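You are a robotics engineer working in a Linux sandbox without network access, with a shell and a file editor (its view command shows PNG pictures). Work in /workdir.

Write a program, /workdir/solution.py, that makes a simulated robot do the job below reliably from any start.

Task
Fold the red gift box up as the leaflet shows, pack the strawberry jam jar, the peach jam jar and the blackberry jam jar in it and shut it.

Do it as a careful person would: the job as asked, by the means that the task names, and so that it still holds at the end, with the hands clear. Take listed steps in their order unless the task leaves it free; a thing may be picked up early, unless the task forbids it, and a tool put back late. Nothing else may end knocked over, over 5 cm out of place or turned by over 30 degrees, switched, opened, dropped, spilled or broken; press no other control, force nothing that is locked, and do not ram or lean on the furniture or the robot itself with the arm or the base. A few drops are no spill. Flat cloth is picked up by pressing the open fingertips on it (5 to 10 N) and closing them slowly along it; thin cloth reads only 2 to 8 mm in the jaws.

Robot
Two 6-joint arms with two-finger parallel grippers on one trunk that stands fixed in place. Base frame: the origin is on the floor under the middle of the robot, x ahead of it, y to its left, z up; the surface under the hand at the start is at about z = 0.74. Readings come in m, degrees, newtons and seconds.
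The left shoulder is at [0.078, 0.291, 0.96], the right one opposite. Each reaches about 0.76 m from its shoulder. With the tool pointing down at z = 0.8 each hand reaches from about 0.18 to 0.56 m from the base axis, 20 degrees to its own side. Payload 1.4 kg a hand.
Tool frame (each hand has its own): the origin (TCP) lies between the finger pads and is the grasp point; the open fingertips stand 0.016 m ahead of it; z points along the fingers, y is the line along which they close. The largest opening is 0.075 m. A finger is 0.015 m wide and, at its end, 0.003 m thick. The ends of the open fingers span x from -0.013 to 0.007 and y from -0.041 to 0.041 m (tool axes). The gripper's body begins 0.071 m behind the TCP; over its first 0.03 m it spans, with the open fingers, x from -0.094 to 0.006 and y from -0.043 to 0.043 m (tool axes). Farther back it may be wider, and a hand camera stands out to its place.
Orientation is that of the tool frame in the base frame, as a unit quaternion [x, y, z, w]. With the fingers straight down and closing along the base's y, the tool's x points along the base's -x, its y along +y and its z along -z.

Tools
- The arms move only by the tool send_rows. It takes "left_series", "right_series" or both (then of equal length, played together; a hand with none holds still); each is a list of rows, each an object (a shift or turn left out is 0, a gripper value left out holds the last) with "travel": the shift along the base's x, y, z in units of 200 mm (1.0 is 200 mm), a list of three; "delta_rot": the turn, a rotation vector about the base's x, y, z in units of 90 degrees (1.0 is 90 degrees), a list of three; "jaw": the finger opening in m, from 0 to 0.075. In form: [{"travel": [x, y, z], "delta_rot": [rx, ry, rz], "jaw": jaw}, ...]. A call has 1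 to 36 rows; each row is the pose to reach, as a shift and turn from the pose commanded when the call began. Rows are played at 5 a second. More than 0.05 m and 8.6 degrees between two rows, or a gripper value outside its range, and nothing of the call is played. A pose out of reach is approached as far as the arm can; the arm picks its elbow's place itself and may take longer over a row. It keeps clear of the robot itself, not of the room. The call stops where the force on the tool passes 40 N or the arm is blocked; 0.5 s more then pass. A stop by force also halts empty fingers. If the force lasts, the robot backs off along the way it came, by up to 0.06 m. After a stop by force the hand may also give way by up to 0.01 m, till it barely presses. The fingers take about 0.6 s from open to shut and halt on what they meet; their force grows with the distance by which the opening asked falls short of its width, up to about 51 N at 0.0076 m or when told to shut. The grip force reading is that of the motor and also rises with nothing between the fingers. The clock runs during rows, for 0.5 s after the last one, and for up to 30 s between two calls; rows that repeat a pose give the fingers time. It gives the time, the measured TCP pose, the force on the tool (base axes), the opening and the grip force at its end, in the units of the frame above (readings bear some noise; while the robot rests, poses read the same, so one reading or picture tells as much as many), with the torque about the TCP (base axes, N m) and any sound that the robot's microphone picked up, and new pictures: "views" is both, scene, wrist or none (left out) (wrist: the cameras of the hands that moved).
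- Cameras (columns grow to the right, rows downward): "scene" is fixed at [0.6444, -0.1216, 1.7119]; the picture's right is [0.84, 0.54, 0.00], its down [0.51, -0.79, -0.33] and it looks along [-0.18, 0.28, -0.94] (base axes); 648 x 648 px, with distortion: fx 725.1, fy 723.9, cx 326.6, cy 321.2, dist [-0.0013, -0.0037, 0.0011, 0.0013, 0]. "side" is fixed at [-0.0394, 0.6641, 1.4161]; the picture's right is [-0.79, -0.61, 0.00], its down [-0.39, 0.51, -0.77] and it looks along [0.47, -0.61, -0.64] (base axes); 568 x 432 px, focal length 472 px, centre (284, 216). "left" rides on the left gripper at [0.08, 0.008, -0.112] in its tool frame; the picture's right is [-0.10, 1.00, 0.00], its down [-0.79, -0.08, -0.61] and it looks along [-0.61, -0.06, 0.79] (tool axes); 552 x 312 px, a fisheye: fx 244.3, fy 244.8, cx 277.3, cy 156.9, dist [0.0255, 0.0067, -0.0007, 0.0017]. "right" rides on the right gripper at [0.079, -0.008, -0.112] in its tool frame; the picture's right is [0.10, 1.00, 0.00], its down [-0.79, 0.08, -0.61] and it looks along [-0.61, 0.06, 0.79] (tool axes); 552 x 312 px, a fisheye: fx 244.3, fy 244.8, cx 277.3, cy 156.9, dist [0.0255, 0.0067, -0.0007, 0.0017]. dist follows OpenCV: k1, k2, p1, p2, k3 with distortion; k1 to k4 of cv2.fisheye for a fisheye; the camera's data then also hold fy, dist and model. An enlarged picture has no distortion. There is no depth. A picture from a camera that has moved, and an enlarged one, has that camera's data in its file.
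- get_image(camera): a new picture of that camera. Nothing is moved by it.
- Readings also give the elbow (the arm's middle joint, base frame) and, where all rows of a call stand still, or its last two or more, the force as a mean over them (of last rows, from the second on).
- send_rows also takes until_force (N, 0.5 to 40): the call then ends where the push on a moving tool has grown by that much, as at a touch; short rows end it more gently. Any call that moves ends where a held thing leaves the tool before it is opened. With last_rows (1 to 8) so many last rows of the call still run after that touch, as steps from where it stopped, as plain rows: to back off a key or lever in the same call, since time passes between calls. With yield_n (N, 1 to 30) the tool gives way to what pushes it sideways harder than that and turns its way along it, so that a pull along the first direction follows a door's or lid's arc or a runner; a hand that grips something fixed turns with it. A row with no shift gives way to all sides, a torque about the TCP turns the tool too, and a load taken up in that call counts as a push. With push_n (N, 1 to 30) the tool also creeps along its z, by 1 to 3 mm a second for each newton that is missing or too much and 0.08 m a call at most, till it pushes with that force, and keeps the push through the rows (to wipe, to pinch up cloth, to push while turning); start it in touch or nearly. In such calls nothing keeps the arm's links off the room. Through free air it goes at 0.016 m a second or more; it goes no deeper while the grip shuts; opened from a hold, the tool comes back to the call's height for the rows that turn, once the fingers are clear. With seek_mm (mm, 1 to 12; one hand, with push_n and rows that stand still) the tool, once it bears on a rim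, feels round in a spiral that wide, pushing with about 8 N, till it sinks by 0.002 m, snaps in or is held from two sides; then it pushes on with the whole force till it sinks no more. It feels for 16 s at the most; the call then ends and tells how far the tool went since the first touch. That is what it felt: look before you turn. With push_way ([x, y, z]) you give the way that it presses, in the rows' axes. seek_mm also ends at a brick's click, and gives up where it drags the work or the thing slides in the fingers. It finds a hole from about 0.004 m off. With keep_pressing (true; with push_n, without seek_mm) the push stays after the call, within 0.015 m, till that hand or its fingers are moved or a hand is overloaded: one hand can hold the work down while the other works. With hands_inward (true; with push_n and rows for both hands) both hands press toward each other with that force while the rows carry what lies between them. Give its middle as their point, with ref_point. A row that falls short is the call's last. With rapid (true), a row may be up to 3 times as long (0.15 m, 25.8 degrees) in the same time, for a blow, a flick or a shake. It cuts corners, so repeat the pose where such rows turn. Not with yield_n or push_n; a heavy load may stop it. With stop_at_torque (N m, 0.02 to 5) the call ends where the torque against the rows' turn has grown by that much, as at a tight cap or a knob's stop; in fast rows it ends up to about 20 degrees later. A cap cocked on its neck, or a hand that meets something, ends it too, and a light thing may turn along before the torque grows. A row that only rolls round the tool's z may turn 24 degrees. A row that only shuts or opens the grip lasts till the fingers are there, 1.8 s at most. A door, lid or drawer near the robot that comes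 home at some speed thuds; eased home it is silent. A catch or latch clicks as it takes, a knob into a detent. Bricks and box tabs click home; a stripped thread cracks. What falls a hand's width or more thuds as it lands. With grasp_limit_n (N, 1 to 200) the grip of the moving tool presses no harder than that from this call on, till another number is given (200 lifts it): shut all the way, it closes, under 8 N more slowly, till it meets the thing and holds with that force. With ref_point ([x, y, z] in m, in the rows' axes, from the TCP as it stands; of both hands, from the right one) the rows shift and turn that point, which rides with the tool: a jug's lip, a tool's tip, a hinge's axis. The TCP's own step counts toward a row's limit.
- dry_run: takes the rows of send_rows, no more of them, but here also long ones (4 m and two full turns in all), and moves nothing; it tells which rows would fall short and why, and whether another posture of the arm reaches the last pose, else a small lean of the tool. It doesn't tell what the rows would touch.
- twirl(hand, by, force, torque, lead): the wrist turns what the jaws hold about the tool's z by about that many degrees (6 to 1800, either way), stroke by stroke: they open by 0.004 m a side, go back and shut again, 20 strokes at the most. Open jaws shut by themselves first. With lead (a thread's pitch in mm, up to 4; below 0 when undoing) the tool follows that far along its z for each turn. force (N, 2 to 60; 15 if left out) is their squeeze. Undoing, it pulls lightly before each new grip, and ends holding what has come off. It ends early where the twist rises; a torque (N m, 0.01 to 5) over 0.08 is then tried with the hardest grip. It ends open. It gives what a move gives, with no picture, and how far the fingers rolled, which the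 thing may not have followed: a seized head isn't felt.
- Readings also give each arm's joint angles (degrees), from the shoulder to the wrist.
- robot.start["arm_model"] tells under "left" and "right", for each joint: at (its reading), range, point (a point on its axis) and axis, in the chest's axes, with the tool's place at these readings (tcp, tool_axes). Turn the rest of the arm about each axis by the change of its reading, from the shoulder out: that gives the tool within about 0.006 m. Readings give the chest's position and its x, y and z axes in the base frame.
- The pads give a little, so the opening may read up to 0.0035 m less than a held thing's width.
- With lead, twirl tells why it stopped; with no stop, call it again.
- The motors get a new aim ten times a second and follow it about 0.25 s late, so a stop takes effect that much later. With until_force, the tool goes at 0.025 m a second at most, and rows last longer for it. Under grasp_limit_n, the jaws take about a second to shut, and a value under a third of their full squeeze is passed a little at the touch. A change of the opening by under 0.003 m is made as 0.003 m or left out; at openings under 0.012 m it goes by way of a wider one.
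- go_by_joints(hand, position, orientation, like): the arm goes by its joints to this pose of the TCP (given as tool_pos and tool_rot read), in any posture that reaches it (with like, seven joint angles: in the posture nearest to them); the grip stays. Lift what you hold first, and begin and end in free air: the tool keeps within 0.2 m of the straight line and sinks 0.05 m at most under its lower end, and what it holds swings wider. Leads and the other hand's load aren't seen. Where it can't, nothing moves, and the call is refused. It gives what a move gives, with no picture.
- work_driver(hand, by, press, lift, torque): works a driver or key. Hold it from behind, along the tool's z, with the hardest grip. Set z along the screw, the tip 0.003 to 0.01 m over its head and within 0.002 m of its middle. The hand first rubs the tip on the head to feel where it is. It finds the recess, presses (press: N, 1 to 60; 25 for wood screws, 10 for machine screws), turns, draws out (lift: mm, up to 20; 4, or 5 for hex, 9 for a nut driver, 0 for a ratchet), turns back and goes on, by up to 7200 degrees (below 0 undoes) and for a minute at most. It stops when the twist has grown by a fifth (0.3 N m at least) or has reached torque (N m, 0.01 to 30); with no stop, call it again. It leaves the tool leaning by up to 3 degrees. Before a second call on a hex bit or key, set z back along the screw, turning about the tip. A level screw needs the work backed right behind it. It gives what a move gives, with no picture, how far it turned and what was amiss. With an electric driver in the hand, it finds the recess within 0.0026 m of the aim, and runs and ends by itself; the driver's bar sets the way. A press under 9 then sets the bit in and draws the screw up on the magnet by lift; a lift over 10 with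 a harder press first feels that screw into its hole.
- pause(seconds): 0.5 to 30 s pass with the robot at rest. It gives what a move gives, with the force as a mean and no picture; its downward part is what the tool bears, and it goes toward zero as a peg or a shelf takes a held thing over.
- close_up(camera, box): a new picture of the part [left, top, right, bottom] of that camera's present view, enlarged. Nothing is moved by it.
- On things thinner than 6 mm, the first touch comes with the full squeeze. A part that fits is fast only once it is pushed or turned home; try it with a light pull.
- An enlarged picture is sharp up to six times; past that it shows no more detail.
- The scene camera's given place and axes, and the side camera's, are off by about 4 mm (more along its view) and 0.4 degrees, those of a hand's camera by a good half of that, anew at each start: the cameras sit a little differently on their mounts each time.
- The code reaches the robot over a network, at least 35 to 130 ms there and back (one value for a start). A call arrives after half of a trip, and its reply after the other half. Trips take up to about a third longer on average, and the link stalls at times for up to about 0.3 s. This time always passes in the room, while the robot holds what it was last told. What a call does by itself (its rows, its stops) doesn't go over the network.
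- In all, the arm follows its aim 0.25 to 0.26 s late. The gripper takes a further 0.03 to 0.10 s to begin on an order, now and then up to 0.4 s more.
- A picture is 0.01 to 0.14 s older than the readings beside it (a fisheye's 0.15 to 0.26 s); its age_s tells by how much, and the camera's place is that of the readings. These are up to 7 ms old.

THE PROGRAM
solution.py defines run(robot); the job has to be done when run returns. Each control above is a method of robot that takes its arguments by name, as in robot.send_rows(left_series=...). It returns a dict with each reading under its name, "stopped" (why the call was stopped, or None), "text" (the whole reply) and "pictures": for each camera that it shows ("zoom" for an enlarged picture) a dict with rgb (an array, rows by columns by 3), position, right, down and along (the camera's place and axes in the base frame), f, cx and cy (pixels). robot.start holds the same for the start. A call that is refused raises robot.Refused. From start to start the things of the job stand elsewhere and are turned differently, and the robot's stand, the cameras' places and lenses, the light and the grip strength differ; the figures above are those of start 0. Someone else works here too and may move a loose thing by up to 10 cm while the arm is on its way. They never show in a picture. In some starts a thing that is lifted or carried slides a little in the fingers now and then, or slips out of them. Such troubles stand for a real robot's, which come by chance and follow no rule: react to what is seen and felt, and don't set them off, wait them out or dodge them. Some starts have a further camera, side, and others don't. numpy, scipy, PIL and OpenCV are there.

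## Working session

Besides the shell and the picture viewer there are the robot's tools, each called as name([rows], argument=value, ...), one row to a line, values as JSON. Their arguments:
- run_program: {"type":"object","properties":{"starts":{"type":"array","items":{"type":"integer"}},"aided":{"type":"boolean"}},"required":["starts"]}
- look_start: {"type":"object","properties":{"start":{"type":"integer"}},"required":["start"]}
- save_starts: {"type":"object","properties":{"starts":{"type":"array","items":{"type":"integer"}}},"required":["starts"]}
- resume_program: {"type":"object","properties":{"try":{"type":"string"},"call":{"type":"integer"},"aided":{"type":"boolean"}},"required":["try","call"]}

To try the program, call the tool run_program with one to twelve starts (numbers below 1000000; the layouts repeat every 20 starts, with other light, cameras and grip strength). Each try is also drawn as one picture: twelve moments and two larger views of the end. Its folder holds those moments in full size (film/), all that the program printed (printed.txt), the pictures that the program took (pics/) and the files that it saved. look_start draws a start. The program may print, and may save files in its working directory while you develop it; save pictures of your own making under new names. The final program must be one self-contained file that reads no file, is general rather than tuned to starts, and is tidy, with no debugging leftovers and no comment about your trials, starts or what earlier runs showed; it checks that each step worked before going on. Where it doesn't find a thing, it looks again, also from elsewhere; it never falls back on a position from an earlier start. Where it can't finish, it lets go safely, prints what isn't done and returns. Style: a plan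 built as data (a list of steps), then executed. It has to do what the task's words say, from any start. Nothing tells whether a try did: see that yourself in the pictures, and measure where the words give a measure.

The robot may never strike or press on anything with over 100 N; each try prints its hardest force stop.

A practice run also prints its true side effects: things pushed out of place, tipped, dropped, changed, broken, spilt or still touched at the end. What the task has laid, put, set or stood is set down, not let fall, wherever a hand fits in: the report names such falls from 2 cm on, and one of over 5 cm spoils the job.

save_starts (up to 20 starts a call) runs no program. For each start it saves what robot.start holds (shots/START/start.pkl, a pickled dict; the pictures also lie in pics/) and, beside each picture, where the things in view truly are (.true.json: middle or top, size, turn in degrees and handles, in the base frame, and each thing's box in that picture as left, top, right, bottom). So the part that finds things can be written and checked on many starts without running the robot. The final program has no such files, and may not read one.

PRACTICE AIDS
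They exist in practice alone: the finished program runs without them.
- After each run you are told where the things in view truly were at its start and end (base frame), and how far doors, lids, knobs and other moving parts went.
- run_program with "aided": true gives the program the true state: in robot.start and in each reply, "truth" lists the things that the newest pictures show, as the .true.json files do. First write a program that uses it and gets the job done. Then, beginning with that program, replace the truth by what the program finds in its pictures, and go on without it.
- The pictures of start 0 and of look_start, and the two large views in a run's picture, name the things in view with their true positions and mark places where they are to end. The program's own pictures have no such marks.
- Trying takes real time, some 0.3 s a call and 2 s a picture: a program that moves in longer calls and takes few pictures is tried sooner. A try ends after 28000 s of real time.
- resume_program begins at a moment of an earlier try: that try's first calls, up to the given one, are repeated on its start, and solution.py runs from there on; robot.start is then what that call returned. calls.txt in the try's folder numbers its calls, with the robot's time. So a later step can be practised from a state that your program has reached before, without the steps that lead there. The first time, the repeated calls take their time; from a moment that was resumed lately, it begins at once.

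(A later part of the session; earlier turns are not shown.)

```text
truly, at the start (base frame, m): red gift box middle [0.367, 0.307, 0.741], turned -71.0 degrees; strawberry jam jar middle [0.284, -0.089, 0.761], turned -83.0 degrees; red gift box inside top [0.371, 0.308, 0.743], turned -71.0 degrees; peach jam jar middle [0.358, -0.079, 0.761], turned -83.0 degrees; blackberry jam jar middle [0.432, -0.069, 0.761], turned -83.0 degrees; red gift box front wall middle [0.296, 0.282, 0.741], turned to 0.0 degrees (shut 90.0, open 0.0); red gift box right front ear middle [0.333, 0.181, 0.741], turned to -0.0 degrees (shut 90.0, open 0.0); red gift box left front ear middle [0.261, 0.383, 0.741], turned to -0.0 degrees (shut 90.0, open 0.0); red gift box right outer wall middle [0.407, 0.194, 0.741], turned to -0.0 degrees (shut 90.0, open 0.0); red gift box left outer wall middle [0.327, 0.42, 0.741], turned to -0.0 degrees (shut 90.0, open 0.0); red gift box back wall middle [0.438, 0.332, 0.741], turned to -0.0 degrees (shut 90.0, open 0.0); red gift box right wall top middle [0.418, 0.163, 0.741], turned to -0.0 degrees (shut 90.0, open 0.0); red gift box left wall top middle [0.316, 0.45, 0.741], turned to -0.0 degrees (shut 90.0, open 0.0); red gift box right back ear middle [0.473, 0.23, 0.741], turned to 0.0 degrees (shut 90.0, open 0.0); red gift box right inner wall middle [0.428, 0.134, 0.741], turned to -0.0 degrees (shut 90.0, open 0.0); red gift box left back ear middle [0.401, 0.433, 0.741], turned to 0.0 degrees (shut 90.0, open 0.0)
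truly, at the end (base frame, m): red gift box middle [0.287, 0.105, 0.788], turned -71.0 degrees; strawberry jam jar middle [0.323, 0.061, 0.763], turned -71.0 degrees; red gift box inside top [0.288, 0.106, 0.784], turned -71.0 degrees; peach jam jar middle [0.281, -0.088, 0.765], turned -69.0 degrees; blackberry jam jar middle [0.285, 0.17, 0.763], turned -70.0 degrees; red gift box left front ear middle [0.284, 0.197, 0.814], turned to 89.4 degrees (shut 90.0, open 0.0); red gift box left wall top middle [0.313, 0.207, 0.788], turned to 82.6 degrees (shut 90.0, open 0.0); red gift box left outer wall middle [0.285, 0.201, 0.788], turned to 89.6 degrees (shut 90.0, open 0.0); red gift box left inner wall middle [0.288, 0.195, 0.788], turned to 96.6 degrees (shut 90.0, open 0.0); red gift box left lid wing middle [0.35, 0.212, 0.775], turned to 89.5 degrees (shut 90.0, open 0.0); red gift box left back ear middle [0.284, 0.197, 0.762], turned to 89.4 degrees (shut 90.0, open 0.0)
truly, parts that move: red gift box front wall turns from 90 (shut) to 0 (open) degrees: 0 at the start, 0 to 152 on the way, 89.8 at the end; red gift box right front ear turns from 90 (shut) to 0 (open) degrees: -0 at the start, -37.3 to 172 on the way, 89.4 at the end; red gift box left front ear turns from 90 (shut) to 0 (open) degrees: -0 at the start, -37.3 to 172 on the way, 89.4 at the end; red gift box right outer wall turns from 90 (shut) to 0 (open) degrees: -0 at the start, -0.2 to 90.6 on the way, 89.6 at the end; red gift box left outer wall turns from 90 (shut) to 0 (open) degrees: -0 at the start, -0.2 to 90.7 on the way, 89.6 at the end; red gift box back wall turns from 90 (shut) to 0 (open) degrees: -0 at the start, -0.1 to 137.7 on the way, 90.2 at the end; red gift box right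 wall top turns from 90 (shut) to 0 (open) degrees: -0 at the start, -2.5 to 98.7 on the way, 81.7 at the end; red gift box left wall top turns from 90 (shut) to 0 (open) degrees: -0 at the start, -3.3 to 99.4 on the way, 82.6 at the end
Could not take the peach jam jar: the right fingers shut to 0.0 mm.
skipped peach
Could not tuck the lid in: something is in the way of the lid.
Could not tuck the lid in: something is in the way of the lid.
Could not tuck the lid in: the lid is caught between the fingers.
Could not tuck the lid in: the box is not in sight.
Could not tuck the lid in: the box is not in sight.
Not done: tuck the lid in.

start 302: the program ran to its end; ended at 1279 s after 674 calls; force stops 0; side effects: none; picture: runs/106_start302/film.png
truly, at the start (base frame, m): red gift box middle [0.44, 0.172, 0.741], turned -67.0 degrees; strawberry jam jar middle [0.418, -0.182, 0.761], turned -86.0 degrees; red gift box inside top [0.444, 0.174, 0.743], turned -67.0 degrees; peach jam jar middle [0.493, -0.178, 0.761], turned -86.0 degrees; blackberry jam jar middle [0.568, -0.173, 0.761], turned -86.0 degrees; red gift box front wall middle [0.371, 0.143, 0.741], turned to 0.0 degrees (shut 90.0, open 0.0); red gift box left front ear middle [0.33, 0.243, 0.741], turned to -0.0 degrees (shut 90.0, open 0.0); tasting jar tray middle [0.493, -0.178, 0.746], turned -86.0 degrees; red gift box right front ear middle [0.414, 0.045, 0.741], turned to -0.0 degrees (shut 90.0, open 0.0); red gift box left outer wall middle [0.393, 0.283, 0.741], turned to -0.0 degrees (shut 90.0, open 0.0); red gift box left wall top middle [0.381, 0.313, 0.741], turned to -0.0 degrees (shut 90.0, open 0.0); red gift box right outer wall middle [0.487, 0.062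, 0.741], turned to -0.0 degrees (shut 90.0, open 0.0); red gift box left inner wall middle [0.368, 0.342, 0.741], turned to -0.0 degrees (shut 90.0, open 0.0); red gift box back wall middle [0.51, 0.202, 0.741], turned to -0.0 degrees (shut 90.0, open 0.0); red gift box right wall top middle [0.5, 0.032, 0.741], turned to -0.0 degrees (shut 90.0, open 0.0); red gift box left back ear middle [0.466, 0.3, 0.741], turned to 0.0 degrees (shut 90.0, open 0.0)
truly, at the end (base frame, m): red gift box middle [0.433, 0.169, 0.741], turned -77.0 degrees; strawberry jam jar middle [0.44, 0.12, 0.76], turned -31.0 degrees; red gift box inside top [0.436, 0.17, 0.743], turned -77.0 degrees; peach jam jar middle [0.434, 0.168, 0.76], turned -28.0 degrees; red gift box left wall top middle [0.413, 0.254, 0.8], turned to 81.9 degrees (shut 90.0, open 0.0); red gift box left front ear middle [0.387, 0.248, 0.769], turned to 89.4 degrees (shut 90.0, open 0.0); red gift box left outer wall middle [0.412, 0.258, 0.771], turned to 89.6 degrees (shut 90.0, open 0.0); red gift box left inner wall middle [0.414, 0.251, 0.772], turned to 97.4 degrees (shut 90.0, open 0.0); red gift box left lid wing middle [0.416, 0.246, 0.777], turned to 91.5 degrees (shut 90.0, open 0.0); red gift box left back ear middle [0.438, 0.26, 0.768], turned to 89.4 degrees (shut 90.0, open 0.0)
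truly, parts that move: red gift box front wall turns from 90 (shut) to 0 (open) degrees: 0 at the start, 0 to 151.2 on the way, 89.1 at the end; red gift box left front ear turns from 90 (shut) to 0 (open) degrees: -0 at the start, -33.4 to 172 on the way, 89.4 at the end; red gift box right front ear turns from 90 (shut) to 0 (open) degrees: -0 at the start, -33.4 to 172 on the way, 89.4 at the end; red gift box left outer wall turns from 90 (shut) to 0 (open) degrees: -0 at the start, -0.5 to 90.7 on the way, 89.6 at the end; red gift box left wall top turns from 90 (shut) to 0 (open) degrees: -0 at the start, -2.1 to 96.1 on the way, 81.9 at the end; red gift box right outer wall turns from 90 (shut) to 0 (open) degrees: -0 at the start, -0.2 to 90.5 on the way, 89.6 at the end; red gift box left inner wall turns from 90 (shut) to 0 (open) degrees: -0 at the start, -0 to 112.2 on the way, 97.4 at the end; red gift box back wall turns from 90 (shut) to 0 (open) degrees: -0 at the start, -0.1 to 138.9 on the way, 91.3 at the end
Could not tuck the lid in: something is in the way of the lid.
Could not tuck the lid in: the box is not as it was left.
Could not tuck the lid in: the box is not as it was left.
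finished

start 304: the program ran to its end; ended at 1146 s after 592 calls; force stops 0; side effects: none; picture: runs/106_start304/film.png
truly, at the start (base frame, m): red gift box middle [0.374, 0.302, 0.741], turned -106.0 degrees; strawberry jam jar middle [0.367, -0.11, 0.761], turned -78.0 degrees; red gift box inside top [0.378, 0.301, 0.743], turned -106.0 degrees; peach jam jar middle [0.44, -0.095, 0.761], turned -78.0 degrees; blackberry jam jar middle [0.514, -0.08, 0.761], turned -78.0 degrees; red gift box right front ear middle [0.274, 0.218, 0.741], turned to -0.0 degrees (shut 90.0, open 0.0); red gift box right outer wall middle [0.342, 0.186, 0.741], turned to -0.0 degrees (shut 90.0, open 0.0); red gift box front wall middle [0.301, 0.322, 0.741], turned to 0.0 degrees (shut 90.0, open 0.0); red gift box right wall top middle [0.333, 0.155, 0.741], turned to -0.0 degrees (shut 90.0, open 0.0); red gift box right inner wall middle [0.324, 0.125, 0.741], turned to -0.0 degrees (shut 90.0, open 0.0); red gift box right back ear middle [0.416, 0.178, 0.741], turned to 0.0 degrees (shut 90.0, open 0.0); red gift box back wall middle [0.447, 0.281, 0.741], turned to -0.0 degrees (shut 90.0, open 0.0); red gift box left front ear middle [0.331, 0.425, 0.741], turned to -0.0 degrees (shut 90.0, open 0.0); red gift box left outer wall middle [0.406, 0.417, 0.741], turned to -0.0 degrees (shut 90.0, open 0.0); red gift box right lid wing middle [0.49, 0.165, 0.741], turned to 0.0 degrees (shut 90.0, open 0.0); red gift box lid middle [0.518, 0.262, 0.741], turned to -0.0 degrees (shut 90.0, open 0.0)
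truly, at the end (base frame, m): red gift box middle [0.426, 0.169, 0.741], turned -77.0 degrees; strawberry jam jar middle [0.433, 0.118, 0.76], turned -24.0 degrees; red gift box inside top [0.429, 0.17, 0.743], turned -77.0 degrees; peach jam jar middle [0.426, 0.168, 0.76], turned -14.0 degrees; blackberry jam jar middle [0.414, 0.217, 0.76], turned -21.0 degrees; red gift box left wall top middle [0.406, 0.255, 0.8], turned to 82.8 degrees (shut 90.0, open 0.0); red gift box left front ear middle [0.38, 0.249, 0.769], turned to 89.4 degrees (shut 90.0, open 0.0); red gift box left outer wall middle [0.405, 0.258, 0.771], turned to 89.6 degrees (shut 90.0, open 0.0); red gift box left inner wall middle [0.407, 0.251, 0.772], turned to 96.4 degrees (shut 90.0, open 0.0); red gift box left lid wing middle [0.409, 0.247, 0.777], turned to 89.7 degrees (shut 90.0, open 0.0); red gift box left back ear middle [0.431, 0.26, 0.768], turned to 89.4 degrees (shut 90.0, open 0.0)
truly, parts that move: red gift box right front ear turns from 90 (shut) to 0 (open) degrees: -0 at the start, -38.7 to 172 on the way, 89.4 at the end; red gift box right outer wall turns from 90 (shut) to 0 (open) degrees: -0 at the start, -0.2 to 90.5 on the way, 89.6 at the end; red gift box front wall turns from 90 (shut) to 0 (open) degrees: 0 at the start, 0 to 153.3 on the way, 89.1 at the end; red gift box right wall top turns from 90 (shut) to 0 (open) degrees: -0 at the start, -2.2 to 98.9 on the way, 83 at the end; red gift box right inner wall turns from 90 (shut) to 0 (open) degrees: -0 at the start, -0 to 106.3 on the way, 96.3 at the end; red gift box right back ear turns from 90 (shut) to 0 (open) degrees: 0 at the start, -5.1 to 166.9 on the way, 89.4 at the end; red gift box back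 wall turns from 90 (shut) to 0 (open) degrees: -0 at the start, -0.1 to 138.8 on the way, 91.3 at the end; red gift box left front ear turns from 90 (shut) to 0 (open) degrees: -0 at the start, -38.7 to 172 on the way, 89.4 at the end
Could not tuck the lid in: something is in the way of the lid.
Could not tuck the lid in: out of the right arm's reach.
finished

start 305: the program ran to its end; ended at 1118 s after 608 calls; force stops 0; side effects: none; picture: runs/106_start305/film.png
truly, at the start (base frame, m): red gift box middle [0.366, 0.132, 0.741], turned -64.0 degrees; strawberry jam jar middle [0.297, -0.133, 0.761], turned -98.0 degrees; red gift box inside top [0.37, 0.133, 0.743], turned -64.0 degrees; peach jam jar middle [0.371, -0.143, 0.761], turned -98.0 degrees; blackberry jam jar middle [0.445, -0.153, 0.761], turned -98.0 degrees; red gift box front wall middle [0.298, 0.099, 0.741], turned to 0.0 degrees (shut 90.0, open 0.0); red gift box left front ear middle [0.253, 0.197, 0.741], turned to -0.0 degrees (shut 90.0, open 0.0); tasting jar tray middle [0.371, -0.143, 0.746], turned -98.0 degrees; red gift box left outer wall middle [0.314, 0.24, 0.741], turned to -0.0 degrees (shut 90.0, open 0.0); red gift box left wall top middle [0.3, 0.269, 0.741], turned to -0.0 degrees (shut 90.0, open 0.0); red gift box back wall middle [0.434, 0.164, 0.741], turned to -0.0 degrees (shut 90.0, open 0.0); red gift box left back ear middle [0.386, 0.261, 0.741], turned to 0.0 degrees (shut 90.0, open 0.0); red gift box left inner wall middle [0.287, 0.297, 0.741], turned to -0.0 degrees (shut 90.0, open 0.0); red gift box right front ear middle [0.346, 0.003, 0.741], turned to -0.0 degrees (shut 90.0, open 0.0); red gift box right outer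 wall middle [0.418, 0.023, 0.741], turned to -0.0 degrees (shut 90.0, open 0.0); red gift box right inner wall middle [0.446, -0.034, 0.741], turned to -0.0 degrees (shut 90.0, open 0.0)
truly, at the end (base frame, m): red gift box middle [0.218, 0.092, 0.741], turned -90.0 degrees; strawberry jam jar middle [0.194, 0.042, 0.76], turned -56.0 degrees; red gift box inside top [0.222, 0.092, 0.743], turned -90.0 degrees; peach jam jar middle [0.194, 0.09, 0.76], turned -50.0 degrees; blackberry jam jar middle [0.194, 0.141, 0.76], turned 54.0 degrees; red gift box left lid wing middle [0.247, 0.172, 0.845], turned to 89.3 degrees (shut 90.0, open 0.0); red gift box left wall top middle [0.218, 0.18, 0.8], turned to 82.1 degrees (shut 90.0, open 0.0); red gift box left outer wall middle [0.218, 0.183, 0.771], turned to 89.6 degrees (shut 90.0, open 0.0); red gift box left back ear middle [0.245, 0.18, 0.769], turned to 89.4 degrees (shut 90.0, open 0.0); red gift box left inner wall middle [0.218, 0.176, 0.772], turned to 97.2 degrees (shut 90.0, open 0.0); red gift box left front ear middle [0.192, 0.179, 0.769], turned to 89.4 degrees (shut 90.0, open 0.0)
truly, parts that move: red gift box front wall turns from 90 (shut) to 0 (open) degrees: 0 at the start, 0 to 151.6 on the way, 90.3 at the end; red gift box left front ear turns from 90 (shut) to 0 (open) degrees: -0 at the start, -34.5 to 172 on the way, 89.4 at the end; red gift box left outer wall turns from 90 (shut) to 0 (open) degrees: -0 at the start, -0.2 to 90.4 on the way, 89.6 at the end; red gift box left wall top turns from 90 (shut) to 0 (open) degrees: -0 at the start, -1.3 to 97.3 on the way, 82.1 at the end; red gift box back wall turns from 90 (shut) to 0 (open) degrees: -0 at the start, -0.1 to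 137.9 on the way, 89.2 at the end; red gift box left back ear turns from 90 (shut) to 0 (open) degrees: 0 at the start, -1.1 to 164 on the way, 89.4 at the end; red gift box left inner wall turns from 90 (shut) to 0 (open) degrees: -0 at the start, -0 to 110.2 on the way, 97.2 at the end; red gift box right front ear turns from 90 (shut) to 0 (open) degrees: -0 at the start, -34.5 to 172 on the way, 89.4 at the end
Could not take the blackberry jam jar: the right fingers shut to 0.0 mm.
Could not tuck the lid in: something is in the way of the lid.
Could not move the box to where the hands can work on it: left hand out of reach, approached as far as the arm can.
Could not move the box to where the hands can work on it: left hand out of reach, approached as far as the arm can.
Could not move the box to where the hands can work on it: left hand out of reach, approached as far as the arm can.
Could not move the box to where the hands can work on it: left hand out of reach, approached as far as the arm can.
Could not move the box to where the hands can work on it: left hand out of reach, approached as far as the arm can.
Not done: tuck the lid in.

start 306: the program ran to its end; ended at 1373 s after 740 calls; force stops 1, the hardest at 40 N; side effects: none; picture: runs/106_start306/film.png
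truly, at the start (base frame, m): red gift box middle [0.411, 0.182, 0.741], turned -36.0 degrees; strawberry jam jar middle [0.396, -0.1, 0.761], turned -83.0 degrees; red gift box inside top [0.413, 0.186, 0.743], turned -36.0 degrees; peach jam jar middle [0.47, -0.092, 0.761], turned -83.0 degrees; blackberry jam jar middle [0.545, -0.083, 0.761], turned -83.0 degrees; red gift box front wall middle [0.366, 0.122, 0.741], turned to 0.0 degrees (shut 90.0, open 0.0); red gift box left front ear middle [0.28, 0.187, 0.741], turned to -0.0 degrees (shut 90.0, open 0.0); red gift box left outer wall middle [0.314, 0.254, 0.741], turned to -0.0 degrees (shut 90.0, open 0.0); red gift box left wall top middle [0.288, 0.273, 0.741], turned to -0.0 degrees (shut 90.0, open 0.0); red gift box left back ear middle [0.368, 0.306, 0.741], turned to 0.0 degrees (shut 90.0, open 0.0); red gift box back wall middle [0.456, 0.243, 0.741], turned to -0.0 degrees (shut 90.0, open 0.0); red gift box left inner wall middle [0.263, 0.292, 0.741], turned to -0.0 degrees (shut 90.0, open 0.0); red gift box right front ear middle [0.453, 0.059, 0.741], turned to -0.0 degrees (shut 90.0, open 0.0); red gift box right outer wall middle [0.507, 0.111, 0.741], turned to -0.0 degrees (shut 90.0, open 0.0); red gift box left lid wing middle [0.419, 0.362, 0.741], turned to 0.0 degrees (shut 90.0, open 0.0); red gift box right back ear middle [0.541, 0.178, 0.741], turned to 0.0 degrees (shut 90.0, open 0.0)
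truly, at the end (base frame, m): red gift box middle [0.416, 0.133, 0.741], turned -76.0 degrees; red gift box inside top [0.42, 0.134, 0.743], turned -76.0 degrees; peach jam jar middle [0.438, 0.139, 0.76], turned -26.0 degrees; blackberry jam jar middle [0.425, 0.191, 0.76], turned -10.0 degrees; red gift box left wall top middle [0.395, 0.218, 0.8], turned to 82.0 degrees (shut 90.0, open 0.0); red gift box left front ear middle [0.369, 0.211, 0.769], turned to 89.4 degrees (shut 90.0, open 0.0); red gift box left outer wall middle [0.394, 0.221, 0.771], turned to 89.6 degrees (shut 90.0, open 0.0); red gift box left inner wall middle [0.396, 0.214, 0.772], turned to 97.2 degrees (shut 90.0, open 0.0); red gift box left lid wing middle [0.398, 0.21, 0.777], turned to 89.3 degrees (shut 90.0, open 0.0); red gift box left back ear middle [0.42, 0.224, 0.768], turned to 89.4 degrees (shut 90.0, open 0.0)
truly, parts that move: red gift box front wall turns from 90 (shut) to 0 (open) degrees: 0 at the start, 0 to 153.2 on the way, 89.1 at the end; red gift box left front ear turns from 90 (shut) to 0 (open) degrees: -0 at the start, -41.5 to 172 on the way, 89.4 at the end; red gift box left outer wall turns from 90 (shut) to 0 (open) degrees: -0 at the start, -0.2 to 90.7 on the way, 89.6 at the end; red gift box left wall top turns from 90 (shut) to 0 (open) degrees: -0 at the start, -3.5 to 98.4 on the way, 82 at the end; red gift box left back ear turns from 90 (shut) to 0 (open) degrees: 0 at the start, -1.3 to 169.2 on the way, 89.4 at the end; red gift box back wall turns from 90 (shut) to 0 (open) degrees: -0 at the start, -0.2 to 138 on the way, 91.3 at the end; red gift box left inner wall turns from 90 (shut) to 0 (open) degrees: -0 at the start, -0 to 110.8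 on the way, 97.2 at the end; red gift box right front ear turns from 90 (shut) to 0 (open) degrees: -0 at the start, -41.5 to 172 on the way, 89.4 at the end
Could not roll the right side wall in and lock it: stopped in row 4 (right hand): the force on the tool passed its limit at 40 N (the readings are from after the stop); the commanded pose is now the measured one.
Could not roll the right side wall in and lock it: right hand out of reach, approached as far as the arm can.
Could not stand the blackberry jam jar in the box: the blackberry jam jar is not seen in the box.
Could not tuck the lid in: something is in the way of the lid.
Could not tuck the lid in: something is in the way of the lid.
Could not tuck the lid in: something is in the way of the lid.
finished

start 307: the program ran to its end; ended at 1364 s after 706 calls; force stops 0; side effects: none; picture: runs/106_start307/film.png
truly, at the start (base frame, m): red gift box middle [0.313, 0.168, 0.741], turned -142.0 degrees; strawberry jam jar middle [0.318, -0.261, 0.761], turned -91.0 degrees; red gift box inside top [0.315, 0.165, 0.743], turned -142.0 degrees; peach jam jar middle [0.393, -0.263, 0.761], turned -91.0 degrees; blackberry jam jar middle [0.468, -0.264, 0.761], turned -91.0 degrees; red gift box right back ear middle [0.273, 0.044, 0.741], turned to 0.0 degrees (shut 90.0, open 0.0); red gift box right outer wall middle [0.218, 0.095, 0.741], turned to -0.0 degrees (shut 90.0, open 0.0); tasting jar tray middle [0.393, -0.263, 0.746], turned -91.0 degrees; red gift box right wall top middle [0.192, 0.075, 0.741], turned to -0.0 degrees (shut 90.0, open 0.0); red gift box right inner wall middle [0.168, 0.056, 0.741], turned to -0.0 degrees (shut 90.0, open 0.0); red gift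 box back wall middle [0.359, 0.108, 0.741], turned to -0.0 degrees (shut 90.0, open 0.0); red gift box right front ear middle [0.183, 0.161, 0.741], turned to -0.0 degrees (shut 90.0, open 0.0); red gift box right lid wing middle [0.325, -0.011, 0.741], turned to 0.0 degrees (shut 90.0, open 0.0); red gift box front wall middle [0.267, 0.227, 0.741], turned to 0.0 degrees (shut 90.0, open 0.0); red gift box lid middle [0.404, 0.05, 0.741], turned to -0.0 degrees (shut 90.0, open 0.0); red gift box tuck flap middle [0.447, -0.006, 0.741], turned to -0.0 degrees (shut 90.0, open 0.0)
truly, at the end (base frame, m): red gift box middle [0.394, 0.123, 0.741], turned -77.0 degrees; strawberry jam jar middle [0.408, 0.071, 0.76], turned 122.0 degrees; red gift box inside top [0.398, 0.123, 0.743], turned -77.0 degrees; peach jam jar middle [0.399, 0.125, 0.76], turned -36.0 degrees; blackberry jam jar middle [0.387, 0.177, 0.76], turned -37.0 degrees; tasting jar tray middle [0.393, -0.263, 0.746], turned -91.0 degrees; red gift box left wall top middle [0.374, 0.208, 0.8], turned to 82.3 degrees (shut 90.0, open 0.0); red gift box left outer wall middle [0.374, 0.211, 0.771], turned to 89.6 degrees (shut 90.0, open 0.0); red gift box left front ear middle [0.348, 0.202, 0.769], turned to 89.4 degrees (shut 90.0, open 0.0); red gift box left inner wall middle [0.375, 0.204, 0.772], turned to 96.9 degrees (shut 90.0, open 0.0); red gift box left lid wing middle [0.378, 0.2, 0.777], turned to 89.8 degrees (shut 90.0, open 0.0); washing basket middle [0.6, -0.51, 0.79], turned -90.0 degrees; green t-shirt middle [0.603, -0.501, 0.776], its own corners (two of the hem, then the upper outer ends) [[0.524, -0.505, 0.745], [0.596, -0.497, 0.745], [0.652, -0.599, 0.745], [0.548, -0.424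, 0.745]], the middle of its top edge [0.687, -0.524, 0.749], 20% lying open; red gift box left back ear middle [0.399, 0.214, 0.768], turned to 89.4 degrees (shut 90.0, open 0.0)
truly, parts that move: red gift box right back ear turns from 90 (shut) to 0 (open) degrees: 0 at the start, -5.3 to 165.9 on the way, 89.4 at the end; red gift box right outer wall turns from 90 (shut) to 0 (open) degrees: -0 at the start, -0.2 to 90.6 on the way, 89.6 at the end; red gift box right wall top turns from 90 (shut) to 0 (open) degrees: -0 at the start, -2 to 98.9 on the way, 81.7 at the end; red gift box right inner wall turns from 90 (shut) to 0 (open) degrees: -0 at the start, -0 to 112.5 on the way, 97.5 at the end; red gift box back wall turns from 90 (shut) to 0 (open) degrees: -0 at the start, -0.2 to 138.9 on the way, 91.3 at the end; red gift box right front ear turns from 90 (shut) to 0 (open) degrees: -0 at the start, -40.5 to 172 on the way, 89.4 at the end; red gift box right lid wing turns from 90 (shut) to 0 (open) degrees: 0 at the start, 0 to 172 on the way, 94.1 at the end; red gift box front wall turns from 90 (shut) to 0 (open) degrees: 0 at the start, 0 to 153.3 on the way, 89.1 at the end
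Could not tuck the lid in: something is in the way of the lid.
Could not tuck the lid in: something is in the way of the lid.
Could not tuck the lid in: out of the right arm's reach.
Could not tuck the lid in: something is in the way of the lid.
finished

start 309: the program ran to its end; ended at 1743 s after 934 calls; force stops 0; side effects: none; picture: runs/106_start309/film.png
truly, at the start (base frame, m): red gift box middle [0.36, 0.082, 0.741], turned -97.0 degrees; strawberry jam jar middle [0.297, -0.247, 0.761], turned -89.0 degrees; red gift box inside top [0.364, 0.081, 0.743], turned -97.0 degrees; peach jam jar middle [0.372, -0.246, 0.761], turned -89.0 degrees; blackberry jam jar middle [0.447, -0.246, 0.761], turned -89.0 degrees; tasting jar tray middle [0.372, -0.246, 0.746], turned -89.0 degrees; red gift box right front ear middle [0.274, -0.016, 0.741], turned to -0.0 degrees (shut 90.0, open 0.0); red gift box front wall middle [0.285, 0.091, 0.741], turned to 0.0 degrees (shut 90.0, open 0.0); red gift box right outer wall middle [0.345, -0.037, 0.741], turned to -0.0 degrees (shut 90.0, open 0.0); red gift box right inner wall middle [0.338, -0.101, 0.741], turned to -0.0 degrees (shut 90.0, open 0.0); red gift box right wall top middle [0.341, -0.069, 0.741], turned to -0.0 degrees (shut 90.0, open 0.0); red gift box left front ear middle [0.3, 0.198, 0.741], turned to -0.0 degrees (shut 90.0, open 0.0); red gift box right back ear middle [0.42, -0.034, 0.741], turned to 0.0 degrees (shut 90.0, open 0.0); red gift box back wall middle [0.435, 0.073, 0.741], turned to -0.0 degrees (shut 90.0, open 0.0); red gift box left outer wall middle [0.375, 0.201, 0.741], turned to -0.0 degrees (shut 90.0, open 0.0); red gift box left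 wall top middle [0.379, 0.233, 0.741], turned to -0.0 degrees (shut 90.0, open 0.0)
truly, at the end (base frame, m): red gift box middle [0.429, 0.17, 0.741], turned -78.0 degrees; red gift box inside top [0.433, 0.17, 0.743], turned -78.0 degrees; peach jam jar middle [0.376, -0.254, 0.764], turned -70.0 degrees; red gift box left wall top middle [0.411, 0.255, 0.8], turned to 81.7 degrees (shut 90.0, open 0.0); red gift box left front ear middle [0.385, 0.25, 0.769], turned to 89.4 degrees (shut 90.0, open 0.0); red gift box left outer wall middle [0.41, 0.259, 0.771], turned to 89.6 degrees (shut 90.0, open 0.0); red gift box left inner wall middle [0.412, 0.252, 0.772], turned to 97.6 degrees (shut 90.0, open 0.0); red gift box left lid wing middle [0.414, 0.248, 0.777], turned to 89.3 degrees (shut 90.0, open 0.0); red gift box left back ear middle [0.436, 0.261, 0.768], turned to 89.4 degrees (shut 90.0, open 0.0); tasting jar tray middle [0.372, -0.246, 0.746], turned -89.0 degrees; washing basket middle [0.6, -0.51, 0.79], turned -90.0 degrees; green t-shirt middle [0.603, -0.501, 0.776], its own corners (two of the hem, then the upper outer ends) [[0.524, -0.505, 0.745], [0.596, -0.497, 0.745], [0.652, -0.599, 0.745], [0.548, -0.424, 0.745]], the middle of its top edge [0.687, -0.524, 0.749], 20% lying open
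truly, parts that move: red gift box right front ear turns from 90 (shut) to 0 (open) degrees: -0 at the start, -40.6 to 172 on the way, 89.4 at the end; red gift box front wall turns from 90 (shut) to 0 (open) degrees: 0 at the start, 0 to 153 on the way, 89.1 at the end; red gift box right outer wall turns from 90 (shut) to 0 (open) degrees: -0 at the start, -0.2 to 90.5 on the way, 89.6 at the end; red gift box right inner wall turns from 90 (shut) to 0 (open) degrees: -0 at the start, -0 to 110.4 on the way, 96.6 at the end; red gift box right wall top turns from 90 (shut) to 0 (open) degrees: -0 at the start, -1.7 to 99.3 on the way, 82.6 at the end; red gift box left front ear turns from 90 (shut) to 0 (open) degrees: -0 at the start, -40.6 to 172 on the way, 89.4 at the end; red gift box right back ear turns from 90 (shut) to 0 (open) degrees: 0 at the start, -3.9 to 164.8 on the way, 89.4 at the end; red gift box back wall turns from 90 (shut) to 0 (open) degrees: -0 at the start, -0.1 to 137.7 on the way, 91.3 at the end
Could not take the peach jam jar: the peach jam jar is not in sight.
skipped peach
Could not tuck the lid in: something is in the way of the lid.
Could not tuck the lid in: something is in the way of the lid.
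Could not tuck the lid in: something is in the way of the lid.
finished
```

```bash
cd /workdir; cp /tmp/solution104.py solution.py; for s in 324 300 305 326 307; do echo == $s; awk '/## 8 tuck/{f=1} f' runs/106_start$s/log.txt | grep -E "##|stroke|TROUBLE|UNFIN" | cut -c1-210 | head -24; done
```

```text
== 324
## 8 tuck the lid in [424. 159. -82.]
521 995s shut_lid/stroke l(-2,21,98) e(-6,19,-7) g36.7 r(4,2,0) lid=6 tuck=139 peach(2,4,38)t0 black(-45,3,38)t0
522 996s shut_lid/stroke l(-2,20,97) e(-6,22,-8) g36.7 r(5,2,0) lid=7
523 998s shut_lid/stroke l(-2,21,96) e(-7,21,-9) g36.7 r(5,2,0) box 0,-6,0,0,0 straw(48,4,38)t0 peach(2,5,38)t0 black(-46,3,38)t0
525 1002s shut_lid/stroke l(-2,19,78) e(-6,7,4) g40.7 lid=18 tuck=131 box 1,-43,-2,0,0 straw(48,6,38)t0 peach(1,7,38)t0 black(-47,5,38)t0
525 1002s shut_lid/stroke l(-2,19,78) e(-6,7,4) g40.7 box 1,-43,-2,0,0
526 1005s shut_lid/stroke l(0,27,85) e(-4,19,10) g56.2 r(5,1,1) back=90 lid=8 tuck=96 box 1,-42,-2,6,6 straw(48,7,42)t6 peach(1,9,42)t6 black(-47,7,42)t6
527 1006s shut_lid/stroke l(1,22,85) e(-3,18,11) g56.2 r(5,1,0) lid=6 box 1,-43,-2,3,3 straw(48,7,40)t3 peach(1,8,40)t3 black(-47,6,40)t3
528 1008s shut_lid/stroke l(1,19,85) e(-3,20,11) g56.2 r(5,1,0) lid=4 box 1,-43,-2,1,0
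529 1010s shut_lid/stroke l(4,53,82) e(-1,49,9) g56.4 r(12,0,-1) lid=13 tuck=99 box 0,-37,-2,21,27 straw(48,30,46)t27 peach(2,30,46)t27 black(-47,30,46)t27
530 1012s shut_lid/stroke l(3,47,84) e(-1,47,11) g56.4 r(11,0,-1) tuck=98 box 0,-38,-2,20,25 straw(48,29,46)t25
531 1013s shut_lid/stroke l(2,43,86) e(-2,47,12) g56.4 r(11,0,-1) box 1,-39,-2,19,23 straw(48,29,44)t23 peach(1,30,44)t23 black(-48,30,44)t23
532 1014s shut_lid/stroke l(3,40,87) e(-2,48,13) g56.4 r(11,-0,-1) box 1,-40,-2,18,22
TROUBLE something is in the way of the lid shut2/shut_lid/stroke/expect
UNFINISHED {'front': 89, 'tuck': 67, 'back': 90, 'lid': 4, 'innerR': 96, 'innerL': 96, 'back earR': 90, 'front earR': 90, 'outerR': 91, 'topR': 84, 'back earL': 90, 'front earL': 90, 'outerL': 90, 'topL': 85, '
## 8 move the box to where the hands can work on it [380. 154. -84.]
## 8 tuck the lid in [428. 157. -81.]
582 1101s shut_lid/stroke l(-1,14,99) e(-4,11,-5) g35.9 back=91 lid=16 tuck=142 box 2,0,1,0,0 straw(48,23,38)t0 peach(1,23,38)t0 black(-47,23,38)t0
583 1105s shut_lid/stroke l(-2,19,78) e(-5,12,4) g40.9 r(3,1,1) lid=19 tuck=130 box 2,-32,0,0,0 straw(48,23,38)t0 peach(1,22,38)t0 black(-48,24,38)t0
584 1107s shut_lid/stroke l(-1,20,84) e(-4,23,10) g57.2 r(5,2,1) back=90 lid=9 tuck=92 box 2,-31,-1,4,5 straw(48,25,40)t5 peach(0,23,40)t5 black(-48,23,40)t5
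585 1108s shut_lid/stroke l(-2,17,85) e(-4,24,10) g57.2 r(6,1,1) lid=4 box 2,-32,-1,1,0 straw(48,24,38)t0 peach(1,22,38)t0 black(-48,23,38)t0
586 1110s shut_lid/stroke l(-1,16,84) e(-4,28,9) g57.2 r(6,1,1) lid=5 box 2,-32,-1,0,0
587 1111s shut_lid/stroke l(-1,15,84) e(-4,31,9) g57.4 r(7,1,1) box 2,-32,-1,0,0
TROUBLE something is in the way of the lid shut2/shut_lid/stroke/expect
== 300
## 8 tuck the lid in [424. 143. -81.]
521 1030s shut_lid/stroke l(-1,22,95) e(-8,16,-10) g36.7 r(3,2,0) innerL=97 tuck=139 lid=6 box -2,-3,-1,0,0 straw(48,5,38)t0 peach(-0,3,38)t0 black(-51,3,38)t0
522 1031s shut_lid/stroke l(-1,21,95) e(-8,20,-10) g37.0 r(4,2,0) lid=7 box -2,-3,-1,0,0
523 1033s shut_lid/stroke l(-2,21,95) e(-9,20,-10) g36.7 r(4,2,1) box -3,-8,0,0,0 straw(47,4,38)t0 peach(-1,3,38)t0 black(-51,3,38)t0
524 1036s shut_lid/stroke l(1,19,80) e(-5,14,6) g39.4 r(3,1,1) tuck=134 lid=19 box -2,-35,-1,0,0 straw(48,5,38)t0 peach(-1,4,38)t0 black(-52,4,38)t0
525 1039s shut_lid/stroke l(2,22,86) e(-5,21,11) g56.4 r(5,2,1) back=90 tuck=93 lid=8 box -2,-35,-1,4,4 straw(48,6,40)t4 peach(-0,5,40)t4 black(-52,5,40)t4
526 1040s shut_lid/stroke l(1,19,86) e(-5,23,11) g56.4 r(5,1,1) lid=4 box -2,-35,-1,0,0 straw(48,5,38)t0 peach(-0,3,38)t0 black(-51,3,38)t0
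527 1042s shut_lid/stroke l(2,17,85) e(-5,26,11) g56.4 r(6,1,2) tuck=92 lid=5 box -2,-35,-1,0,0
528 1043s shut_lid/stroke l(2,16,85) e(-5,30,10) g56.4 r(7,1,2) tuck=92 box -2,-35,-1,0,0
TROUBLE something is in the way of the lid shut2/shut_lid/stroke/expect
UNFINISHED {'front': 88, 'tuck': 77, 'back': 87, 'lid': 12, 'innerR': 96, 'innerL': 96, 'back earR': 90, 'front earR': 90, 'outerR': 91, 'topR': 84, 'back earL': 90, 'front earL': 90, 'outerL': 90, 'topL': 85, 
## 8 move the box to where the hands can work on it [391. 138. -80.]
## 8 tuck the lid in [423. 147. -78.]
562 1113s shut_lid/stroke l(-4,20,99) e(-5,9,-6) g36.7 back=91 tuck=140 lid=10 box 4,-8,-1,0,0 straw(47,5,38)t0 peach(-2,4,38)t0 black(-52,4,38)t0
564 1118s shut_lid/stroke l(-3,21,80) e(-4,11,6) g48.6 S42 r(3,1,2) tuck=98 lid=16 box 4,-34,0,0,0 straw(49,9,38)t0 peach(-1,7,38)t0 black(-53,7,38)t0
564 1118s shut_lid/stroke l(-3,21,80) e(-4,11,6) g48.6 S42 r(3,1,2) box 4,-34,0,0,0
565 1121s shut_lid/stroke l(-3,24,86) e(-4,25,11) g55.9 r(6,1,1) back=90 tuck=94 lid=8 box 4,-33,-1,4,5 straw(48,11,40)t5 peach(-1,8,42)t5 black(-53,7,42)t5
566 1123s shut_lid/stroke l(-2,19,86) e(-4,26,11) g55.9 r(6,1,1) lid=4 box 4,-33,-1,1,1 straw(49,9,38)t1 peach(-2,6,38)t1 black(-53,6,38)t1
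567 1124s shut_lid/stroke l(-2,18,85) e(-3,29,11) g55.9 r(7,1,1) box 4,-33,-1,0,0
568 1126s shut_lid/stroke l(-3,16,85) e(-4,32,11) g55.9 r(7,1,2) box 5,-33,-1,0,0
TROUBLE something is in the way of the lid shut2/shut_lid/stroke/expect
UNFINISHED {'front': 90, 'tuck': 83, 'back': 89, 'lid': 7, 'innerR': 97, 'innerL': 96, 'back earR': 90, 'front earR': 90, 'outerR': 90, 'topR': 85, 'back earL': 90, 'front earL': 90, 'outerL': 90, 'topL': 85, '
## 8 move the box to where the hands can work on it [392. 137. -78.]
TROUBLE left hand out of reach, approached as far as the arm can bring/take/approach/travel/swing/play/play
== 305
## 8 tuck the lid in [414. 157. -82.]
537 1028s shut_lid/stroke l(-4,20,99) e(-6,20,-6) g36.0 r(5,2,0) lid=8 tuck=140 box 2,4,-1,0,0 peach(2,2,38)t0
538 1030s shut_lid/stroke l(-3,20,98) e(-6,24,-6) g36.0 r(5,2,0) box 2,2,0,0,0 straw(48,1,38)t0 black(-48,3,38)t0
539 1031s shut_lid/stroke l(-3,21,98) e(-7,24,-7) g36.0 r(5,2,0) box 1,-4,0,0,0 straw(48,1,38)t0 peach(1,3,38)t0 black(-48,4,38)t0
540 1032s shut_lid/stroke l(-4,20,97) e(-8,22,-7) g36.0 r(5,2,0) box 1,-10,0,0,0 straw(47,-0,38)t0 peach(1,2,38)t0 black(-49,2,38)t0
541 1036s shut_lid/stroke l(-2,13,83) e(-6,19,9) g40.3 r(5,1,2) lid=23 tuck=132 box 1,-25,-1,0,0 straw(47,2,38)t0 peach(0,3,38)t0 black(-50,2,38)t0
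542 1039s shut_lid/stroke l(-1,22,84) e(-5,22,10) g56.3 r(5,2,1) back=90 lid=9 tuck=95 box 1,-35,0,4,5 straw(47,4,42)t5 peach(1,3,42)t5 black(-49,2,42)t5
543 1040s shut_lid/stroke l(-2,18,85) e(-5,23,10) g56.3 r(5,2,1) lid=5 box 1,-35,0,1,0 straw(47,2,38)t0 peach(1,1,38)t0 black(-50,-0,38)t0
544 1042s shut_lid/stroke l(-1,17,84) e(-5,26,10) g56.5 r(6,1,1) tuck=92 box 1,-35,0,0,0
545 1043s shut_lid/stroke l(-1,15,84) e(-5,30,9) g56.5 r(7,1,1) lid=6 box 1,-35,0,0,0
TROUBLE something is in the way of the lid shut2/shut_lid/stroke/expect
UNFINISHED {'front': 91, 'tuck': 82, 'back': 90, 'lid': 6, 'innerR': 96, 'innerL': 96, 'back earR': 90, 'front earR': 90, 'outerR': 90, 'topR': 85, 'back earL': 90, 'front earL': 89, 'outerL': 91, 'topL': 85, '
## 8 move the box to where the hands can work on it [379. 152. -81.]
TROUBLE left hand out of reach, approached as far as the arm can bring/take/approach/travel/swing/play/play
UNFINISHED {'front': 91, 'tuck': 84, 'back': 90, 'lid': 3, 'innerR': 96, 'innerL': 95, 'back earR': 90, 'front earR': 90, 'outerR': 90, 'topR': 85, 'back earL': 90, 'front earL': 89, 'outerL': 90, 'topL': 84, '
## 8 move the box to where the hands can work on it [222.  98. -90.]
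TROUBLE left hand out of reach, approached as far as the arm can bring/take/approach/travel/swing/play/play
UNFINISHED {'front': 91, 'tuck': 83, 'back': 89, 'lid': 0, 'innerR': 96, 'innerL': 95, 'back earR': 90, 'front earR': 90, 'outerR': 90, 'topR': 85, 'back earL': 90, 'front earL': 89, 'outerL': 90, 'topL': 84, '
## 8 move the box to where the hands can work on it [223.  97. -90.]
TROUBLE left hand out of reach, approached as far as the arm can bring/take/approach/travel/swing/play/play
UNFINISHED {'front': 91, 'tuck': 82, 'back': 89, 'lid': -1, 'innerR': 96, 'innerL': 95, 'back earR': 90, 'front earR': 90, 'outerR': 90, 'topR': 85, 'back earL': 90, 'front earL': 89, 'outerL': 90, 'topL': 84, 
## 8 move the box to where the hands can work on it [223.  97. -90.]
TROUBLE left hand out of reach, approached as far as the arm can bring/take/approach/travel/swing/play/play
UNFINISHED {'front': 91, 'tuck': 83, 'back': 89, 'lid': -1, 'innerR': 96, 'innerL': 95, 'back earR': 90, 'front earR': 90, 'outerR': 90, 'topR': 85, 'back earL': 90, 'front earL': 89, 'outerL': 90, 'topL': 83, 
== 326
## 8 tuck the lid in [408. 159. -81.]
523 1023s shut_lid/stroke l(-1,22,101) e(-4,20,-4) g35.9 r(4,1,0) lid=7 tuck=140 box 2,1,-1,0,0 peach(0,1,38)t0 black(-49,2,38)t0
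524 1024s shut_lid/stroke l(-1,21,100) e(-4,24,-4) g36.0 r(5,2,0) box 2,1,-1,0,0
525 1026s shut_lid/stroke l(-1,21,100) e(-5,24,-5) g35.9 r(5,2,1) box 0,-4,0,0,0 straw(47,-0,38)t0 peach(0,1,38)t0 black(-49,2,38)t0
526 1027s shut_lid/stroke l(-1,21,100) e(-6,25,-5) g35.9 r(5,2,1) box -0,-9,0,0,0 straw(47,-0,38)t0 peach(0,1,38)t0 black(-49,2,38)t0
528 1033s shut_lid/stroke l(1,21,79) e(-3,12,5) g40.3 lid=19 tuck=132 box 0,-40,0,0,0 straw(46,4,38)t0 peach(0,6,38)t0 black(-51,7,38)t0
528 1033s shut_lid/stroke l(1,21,79) e(-3,12,5) g40.3 box 0,-40,0,0,0
529 1035s shut_lid/stroke l(0,28,84) e(-4,24,10) g56.4 r(6,1,1) back=90 lid=14 tuck=97 box 1,-38,0,8,10 straw(47,7,46)t10 peach(-1,8,44)t10 black(-51,9,44)t10
530 1037s shut_lid/stroke l(0,24,85) e(-4,24,11) g56.3 r(5,1,1) lid=8 box 0,-39,0,4,4 straw(47,5,42)t4 peach(-1,6,40)t4 black(-51,7,40)t4
531 1038s shut_lid/stroke l(1,19,85) e(-4,24,11) g56.3 r(5,1,1) lid=4 box 0,-39,0,0,0 straw(47,3,38)t0 peach(-0,5,38)t0 black(-51,6,38)t0
532 1040s shut_lid/stroke l(1,18,85) e(-4,28,10) g56.4 r(6,1,1) lid=5 tuck=96 box 0,-39,0,0,0
533 1043s shut_lid/stroke l(1,48,78) e(-4,49,5) g56.6 r(12,1,-0) lid=31 box -0,-32,-2,28,37 straw(47,32,48)t38 peach(-1,31,48)t38 black(-50,31,48)t38
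534 1044s shut_lid/stroke l(1,48,79) e(-4,49,6) g56.6 r(12,1,-1) box -1,-36,-3,27,36 straw(47,31,46)t36 peach(-0,31,48)t36 black(-51,31,46)t36
535 1045s shut_lid/stroke l(2,46,81) e(-4,52,7) g56.6 r(13,1,-0) lid=29 box -1,-37,-3,26,34 straw(47,30,46)t34
536 1047s shut_lid/stroke l(2,45,82) e(-5,54,8) g56.6 r(13,1,-0) lid=27 box -2,-39,-4,25,32 straw(47,31,46)t32 peach(-1,31,46)t32 black(-50,30,46)t32
TROUBLE something is in the way of the lid shut2/shut_lid/stroke/expect
UNFINISHED {'front': 90, 'tuck': 66, 'back': 97, 'lid': 4, 'innerR': 96, 'innerL': 96, 'back earR': 90, 'front earR': 90, 'outerR': 91, 'topR': 85, 'back earL': 90, 'front earL': 90, 'outerL': 90, 'topL': 84, '
## 8 move the box to where the hands can work on it [368. 154. -84.]
## 8 tuck the lid in [409. 160. -80.]
583 1132s shut_lid/stroke l(-3,-1,101) e(-4,2,-4) g35.6 back=91 lid=36 tuck=130 box 4,6,2,0,0
584 1136s shut_lid/stroke l(-2,-19,76) e(-3,8,1) g39.5 lid=67 tuck=117 box 3,4,2,0,0 straw(48,21,38)t0 peach(0,22,38)t0 black(-51,22,38)t0
585 1138s shut_lid/stroke l(-2,-29,69) e(-3,9,-5) g56.3 lid=82 tuck=96 box 2,3,2,0,0
586 1140s shut_lid/stroke l(-2,-28,72) e(-3,8,-2) g56.0 lid=92 tuck=88 box 2,3,2,0,0
## 9 take the hands away and check the box [414. 156. -79.]
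== 307
## 8 tuck the lid in [415. 129. -82.]
540 1060s shut_lid/stroke l(-4,21,97) e(-6,18,-7) g36.3 r(4,2,0) lid=8 tuck=140 box 2,0,-1,0,0 black(-48,0,38)t0
541 1061s shut_lid/stroke l(-3,21,97) e(-6,23,-8) g36.3 r(5,2,0) box 2,0,-1,0,0
542 1063s shut_lid/stroke l(-3,20,96) e(-7,24,-8) g36.3 r(5,2,1) box 2,-3,0,0,0 straw(46,2,38)t0 peach(-1,1,38)t0 black(-48,0,38)t0
543 1064s shut_lid/stroke l(-3,20,96) e(-8,24,-9) g36.3 r(5,2,1) box 1,-9,0,0,0 straw(46,2,38)t0 peach(-1,1,38)t0 black(-49,0,38)t0
544 1068s shut_lid/stroke l(-1,14,83) e(-5,18,8) g40.2 r(4,1,2) lid=24 tuck=133 box 1,-27,0,0,0 straw(46,2,38)t0 peach(-1,2,38)t0 black(-48,1,38)t0
545 1070s shut_lid/stroke l(-0,21,86) e(-4,22,11) g56.6 r(5,1,1) back=90 lid=8 tuck=95 box 1,-34,1,3,3 straw(47,4,40)t3 peach(-0,4,40)t3 black(-48,2,40)t3
546 1072s shut_lid/stroke l(-1,19,86) e(-4,24,11) g56.6 r(5,1,1) lid=5 box 1,-34,1,1,0 straw(47,3,38)t0 peach(-0,3,38)t0 black(-49,1,38)t0
547 1073s shut_lid/stroke l(-0,18,85) e(-4,28,11) g56.6 r(6,1,1) lid=6 box 1,-34,1,0,0
548 1075s shut_lid/stroke l(-1,16,85) e(-4,31,10) g56.6 r(7,1,2) box 1,-34,1,0,0
TROUBLE something is in the way of the lid shut2/shut_lid/stroke/expect
UNFINISHED {'front': 90, 'tuck': 82, 'back': 90, 'lid': 8, 'innerR': 95, 'innerL': 96, 'back earR': 90, 'front earR': 90, 'outerR': 90, 'topR': 84, 'back earL': 90, 'front earL': 90, 'outerL': 90, 'topL': 84, '
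## 8 move the box to where the hands can work on it [382. 122. -80.]
## 8 tuck the lid in [418. 125. -80.]
589 1155s shut_lid/stroke l(-4,11,99) e(-5,8,-5) g35.9 back=91 lid=22 tuck=141 box 4,-0,-1,0,0 black(-49,-0,38)t0
590 1159s shut_lid/stroke l(-2,9,86) e(-3,22,12) g40.2 r(5,1,2) lid=26 tuck=134 box 4,-12,1,0,0 straw(48,1,38)t0 peach(-1,2,38)t0 black(-50,1,38)t0
591 1160s shut_lid/stroke l(-3,14,82) e(-2,20,8) g40.2 r(4,0,1) lid=23 tuck=133 box 6,-23,1,0,0 straw(48,3,38)t0 peach(-0,3,38)t0 black(-50,1,38)t0
592 1163s shut_lid/stroke l(-4,20,86) e(-2,23,11) g56.6 r(5,1,1) back=90 lid=8 tuck=94 box 7,-31,1,2,3 straw(48,4,40)t3 peach(-1,2,40)t3 black(-49,2,40)t3
593 1164s shut_lid/stroke l(-4,17,86) e(-2,25,11) g56.6 r(6,1,1) lid=6 box 7,-31,1,0,0 straw(48,3,38)t0 peach(-1,1,38)t0 black(-50,1,38)t0
594 1166s shut_lid/stroke l(-4,16,86) e(-1,29,11) g56.6 r(6,0,1) box 7,-31,1,0,0
595 1167s shut_lid/stroke l(-3,14,85) e(-1,32,10) g56.6 r(7,0,1) lid=8 box 7,-31,1,0,0
TROUBLE something is in the way of the lid shut2/shut_lid/stroke/expect
UNFINISHED {'front': 89, 'tuck': 83, 'back': 90, 'lid': 9, 'innerR': 95, 'innerL': 96, 'back earR': 90, 'front earR': 90, 'outerR': 91, 'topR': 84, 'back earL': 90, 'front earL': 90, 'outerL': 90, 'topL': 84, '
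## 8 tuck the lid in [392. 115. -80.]
```

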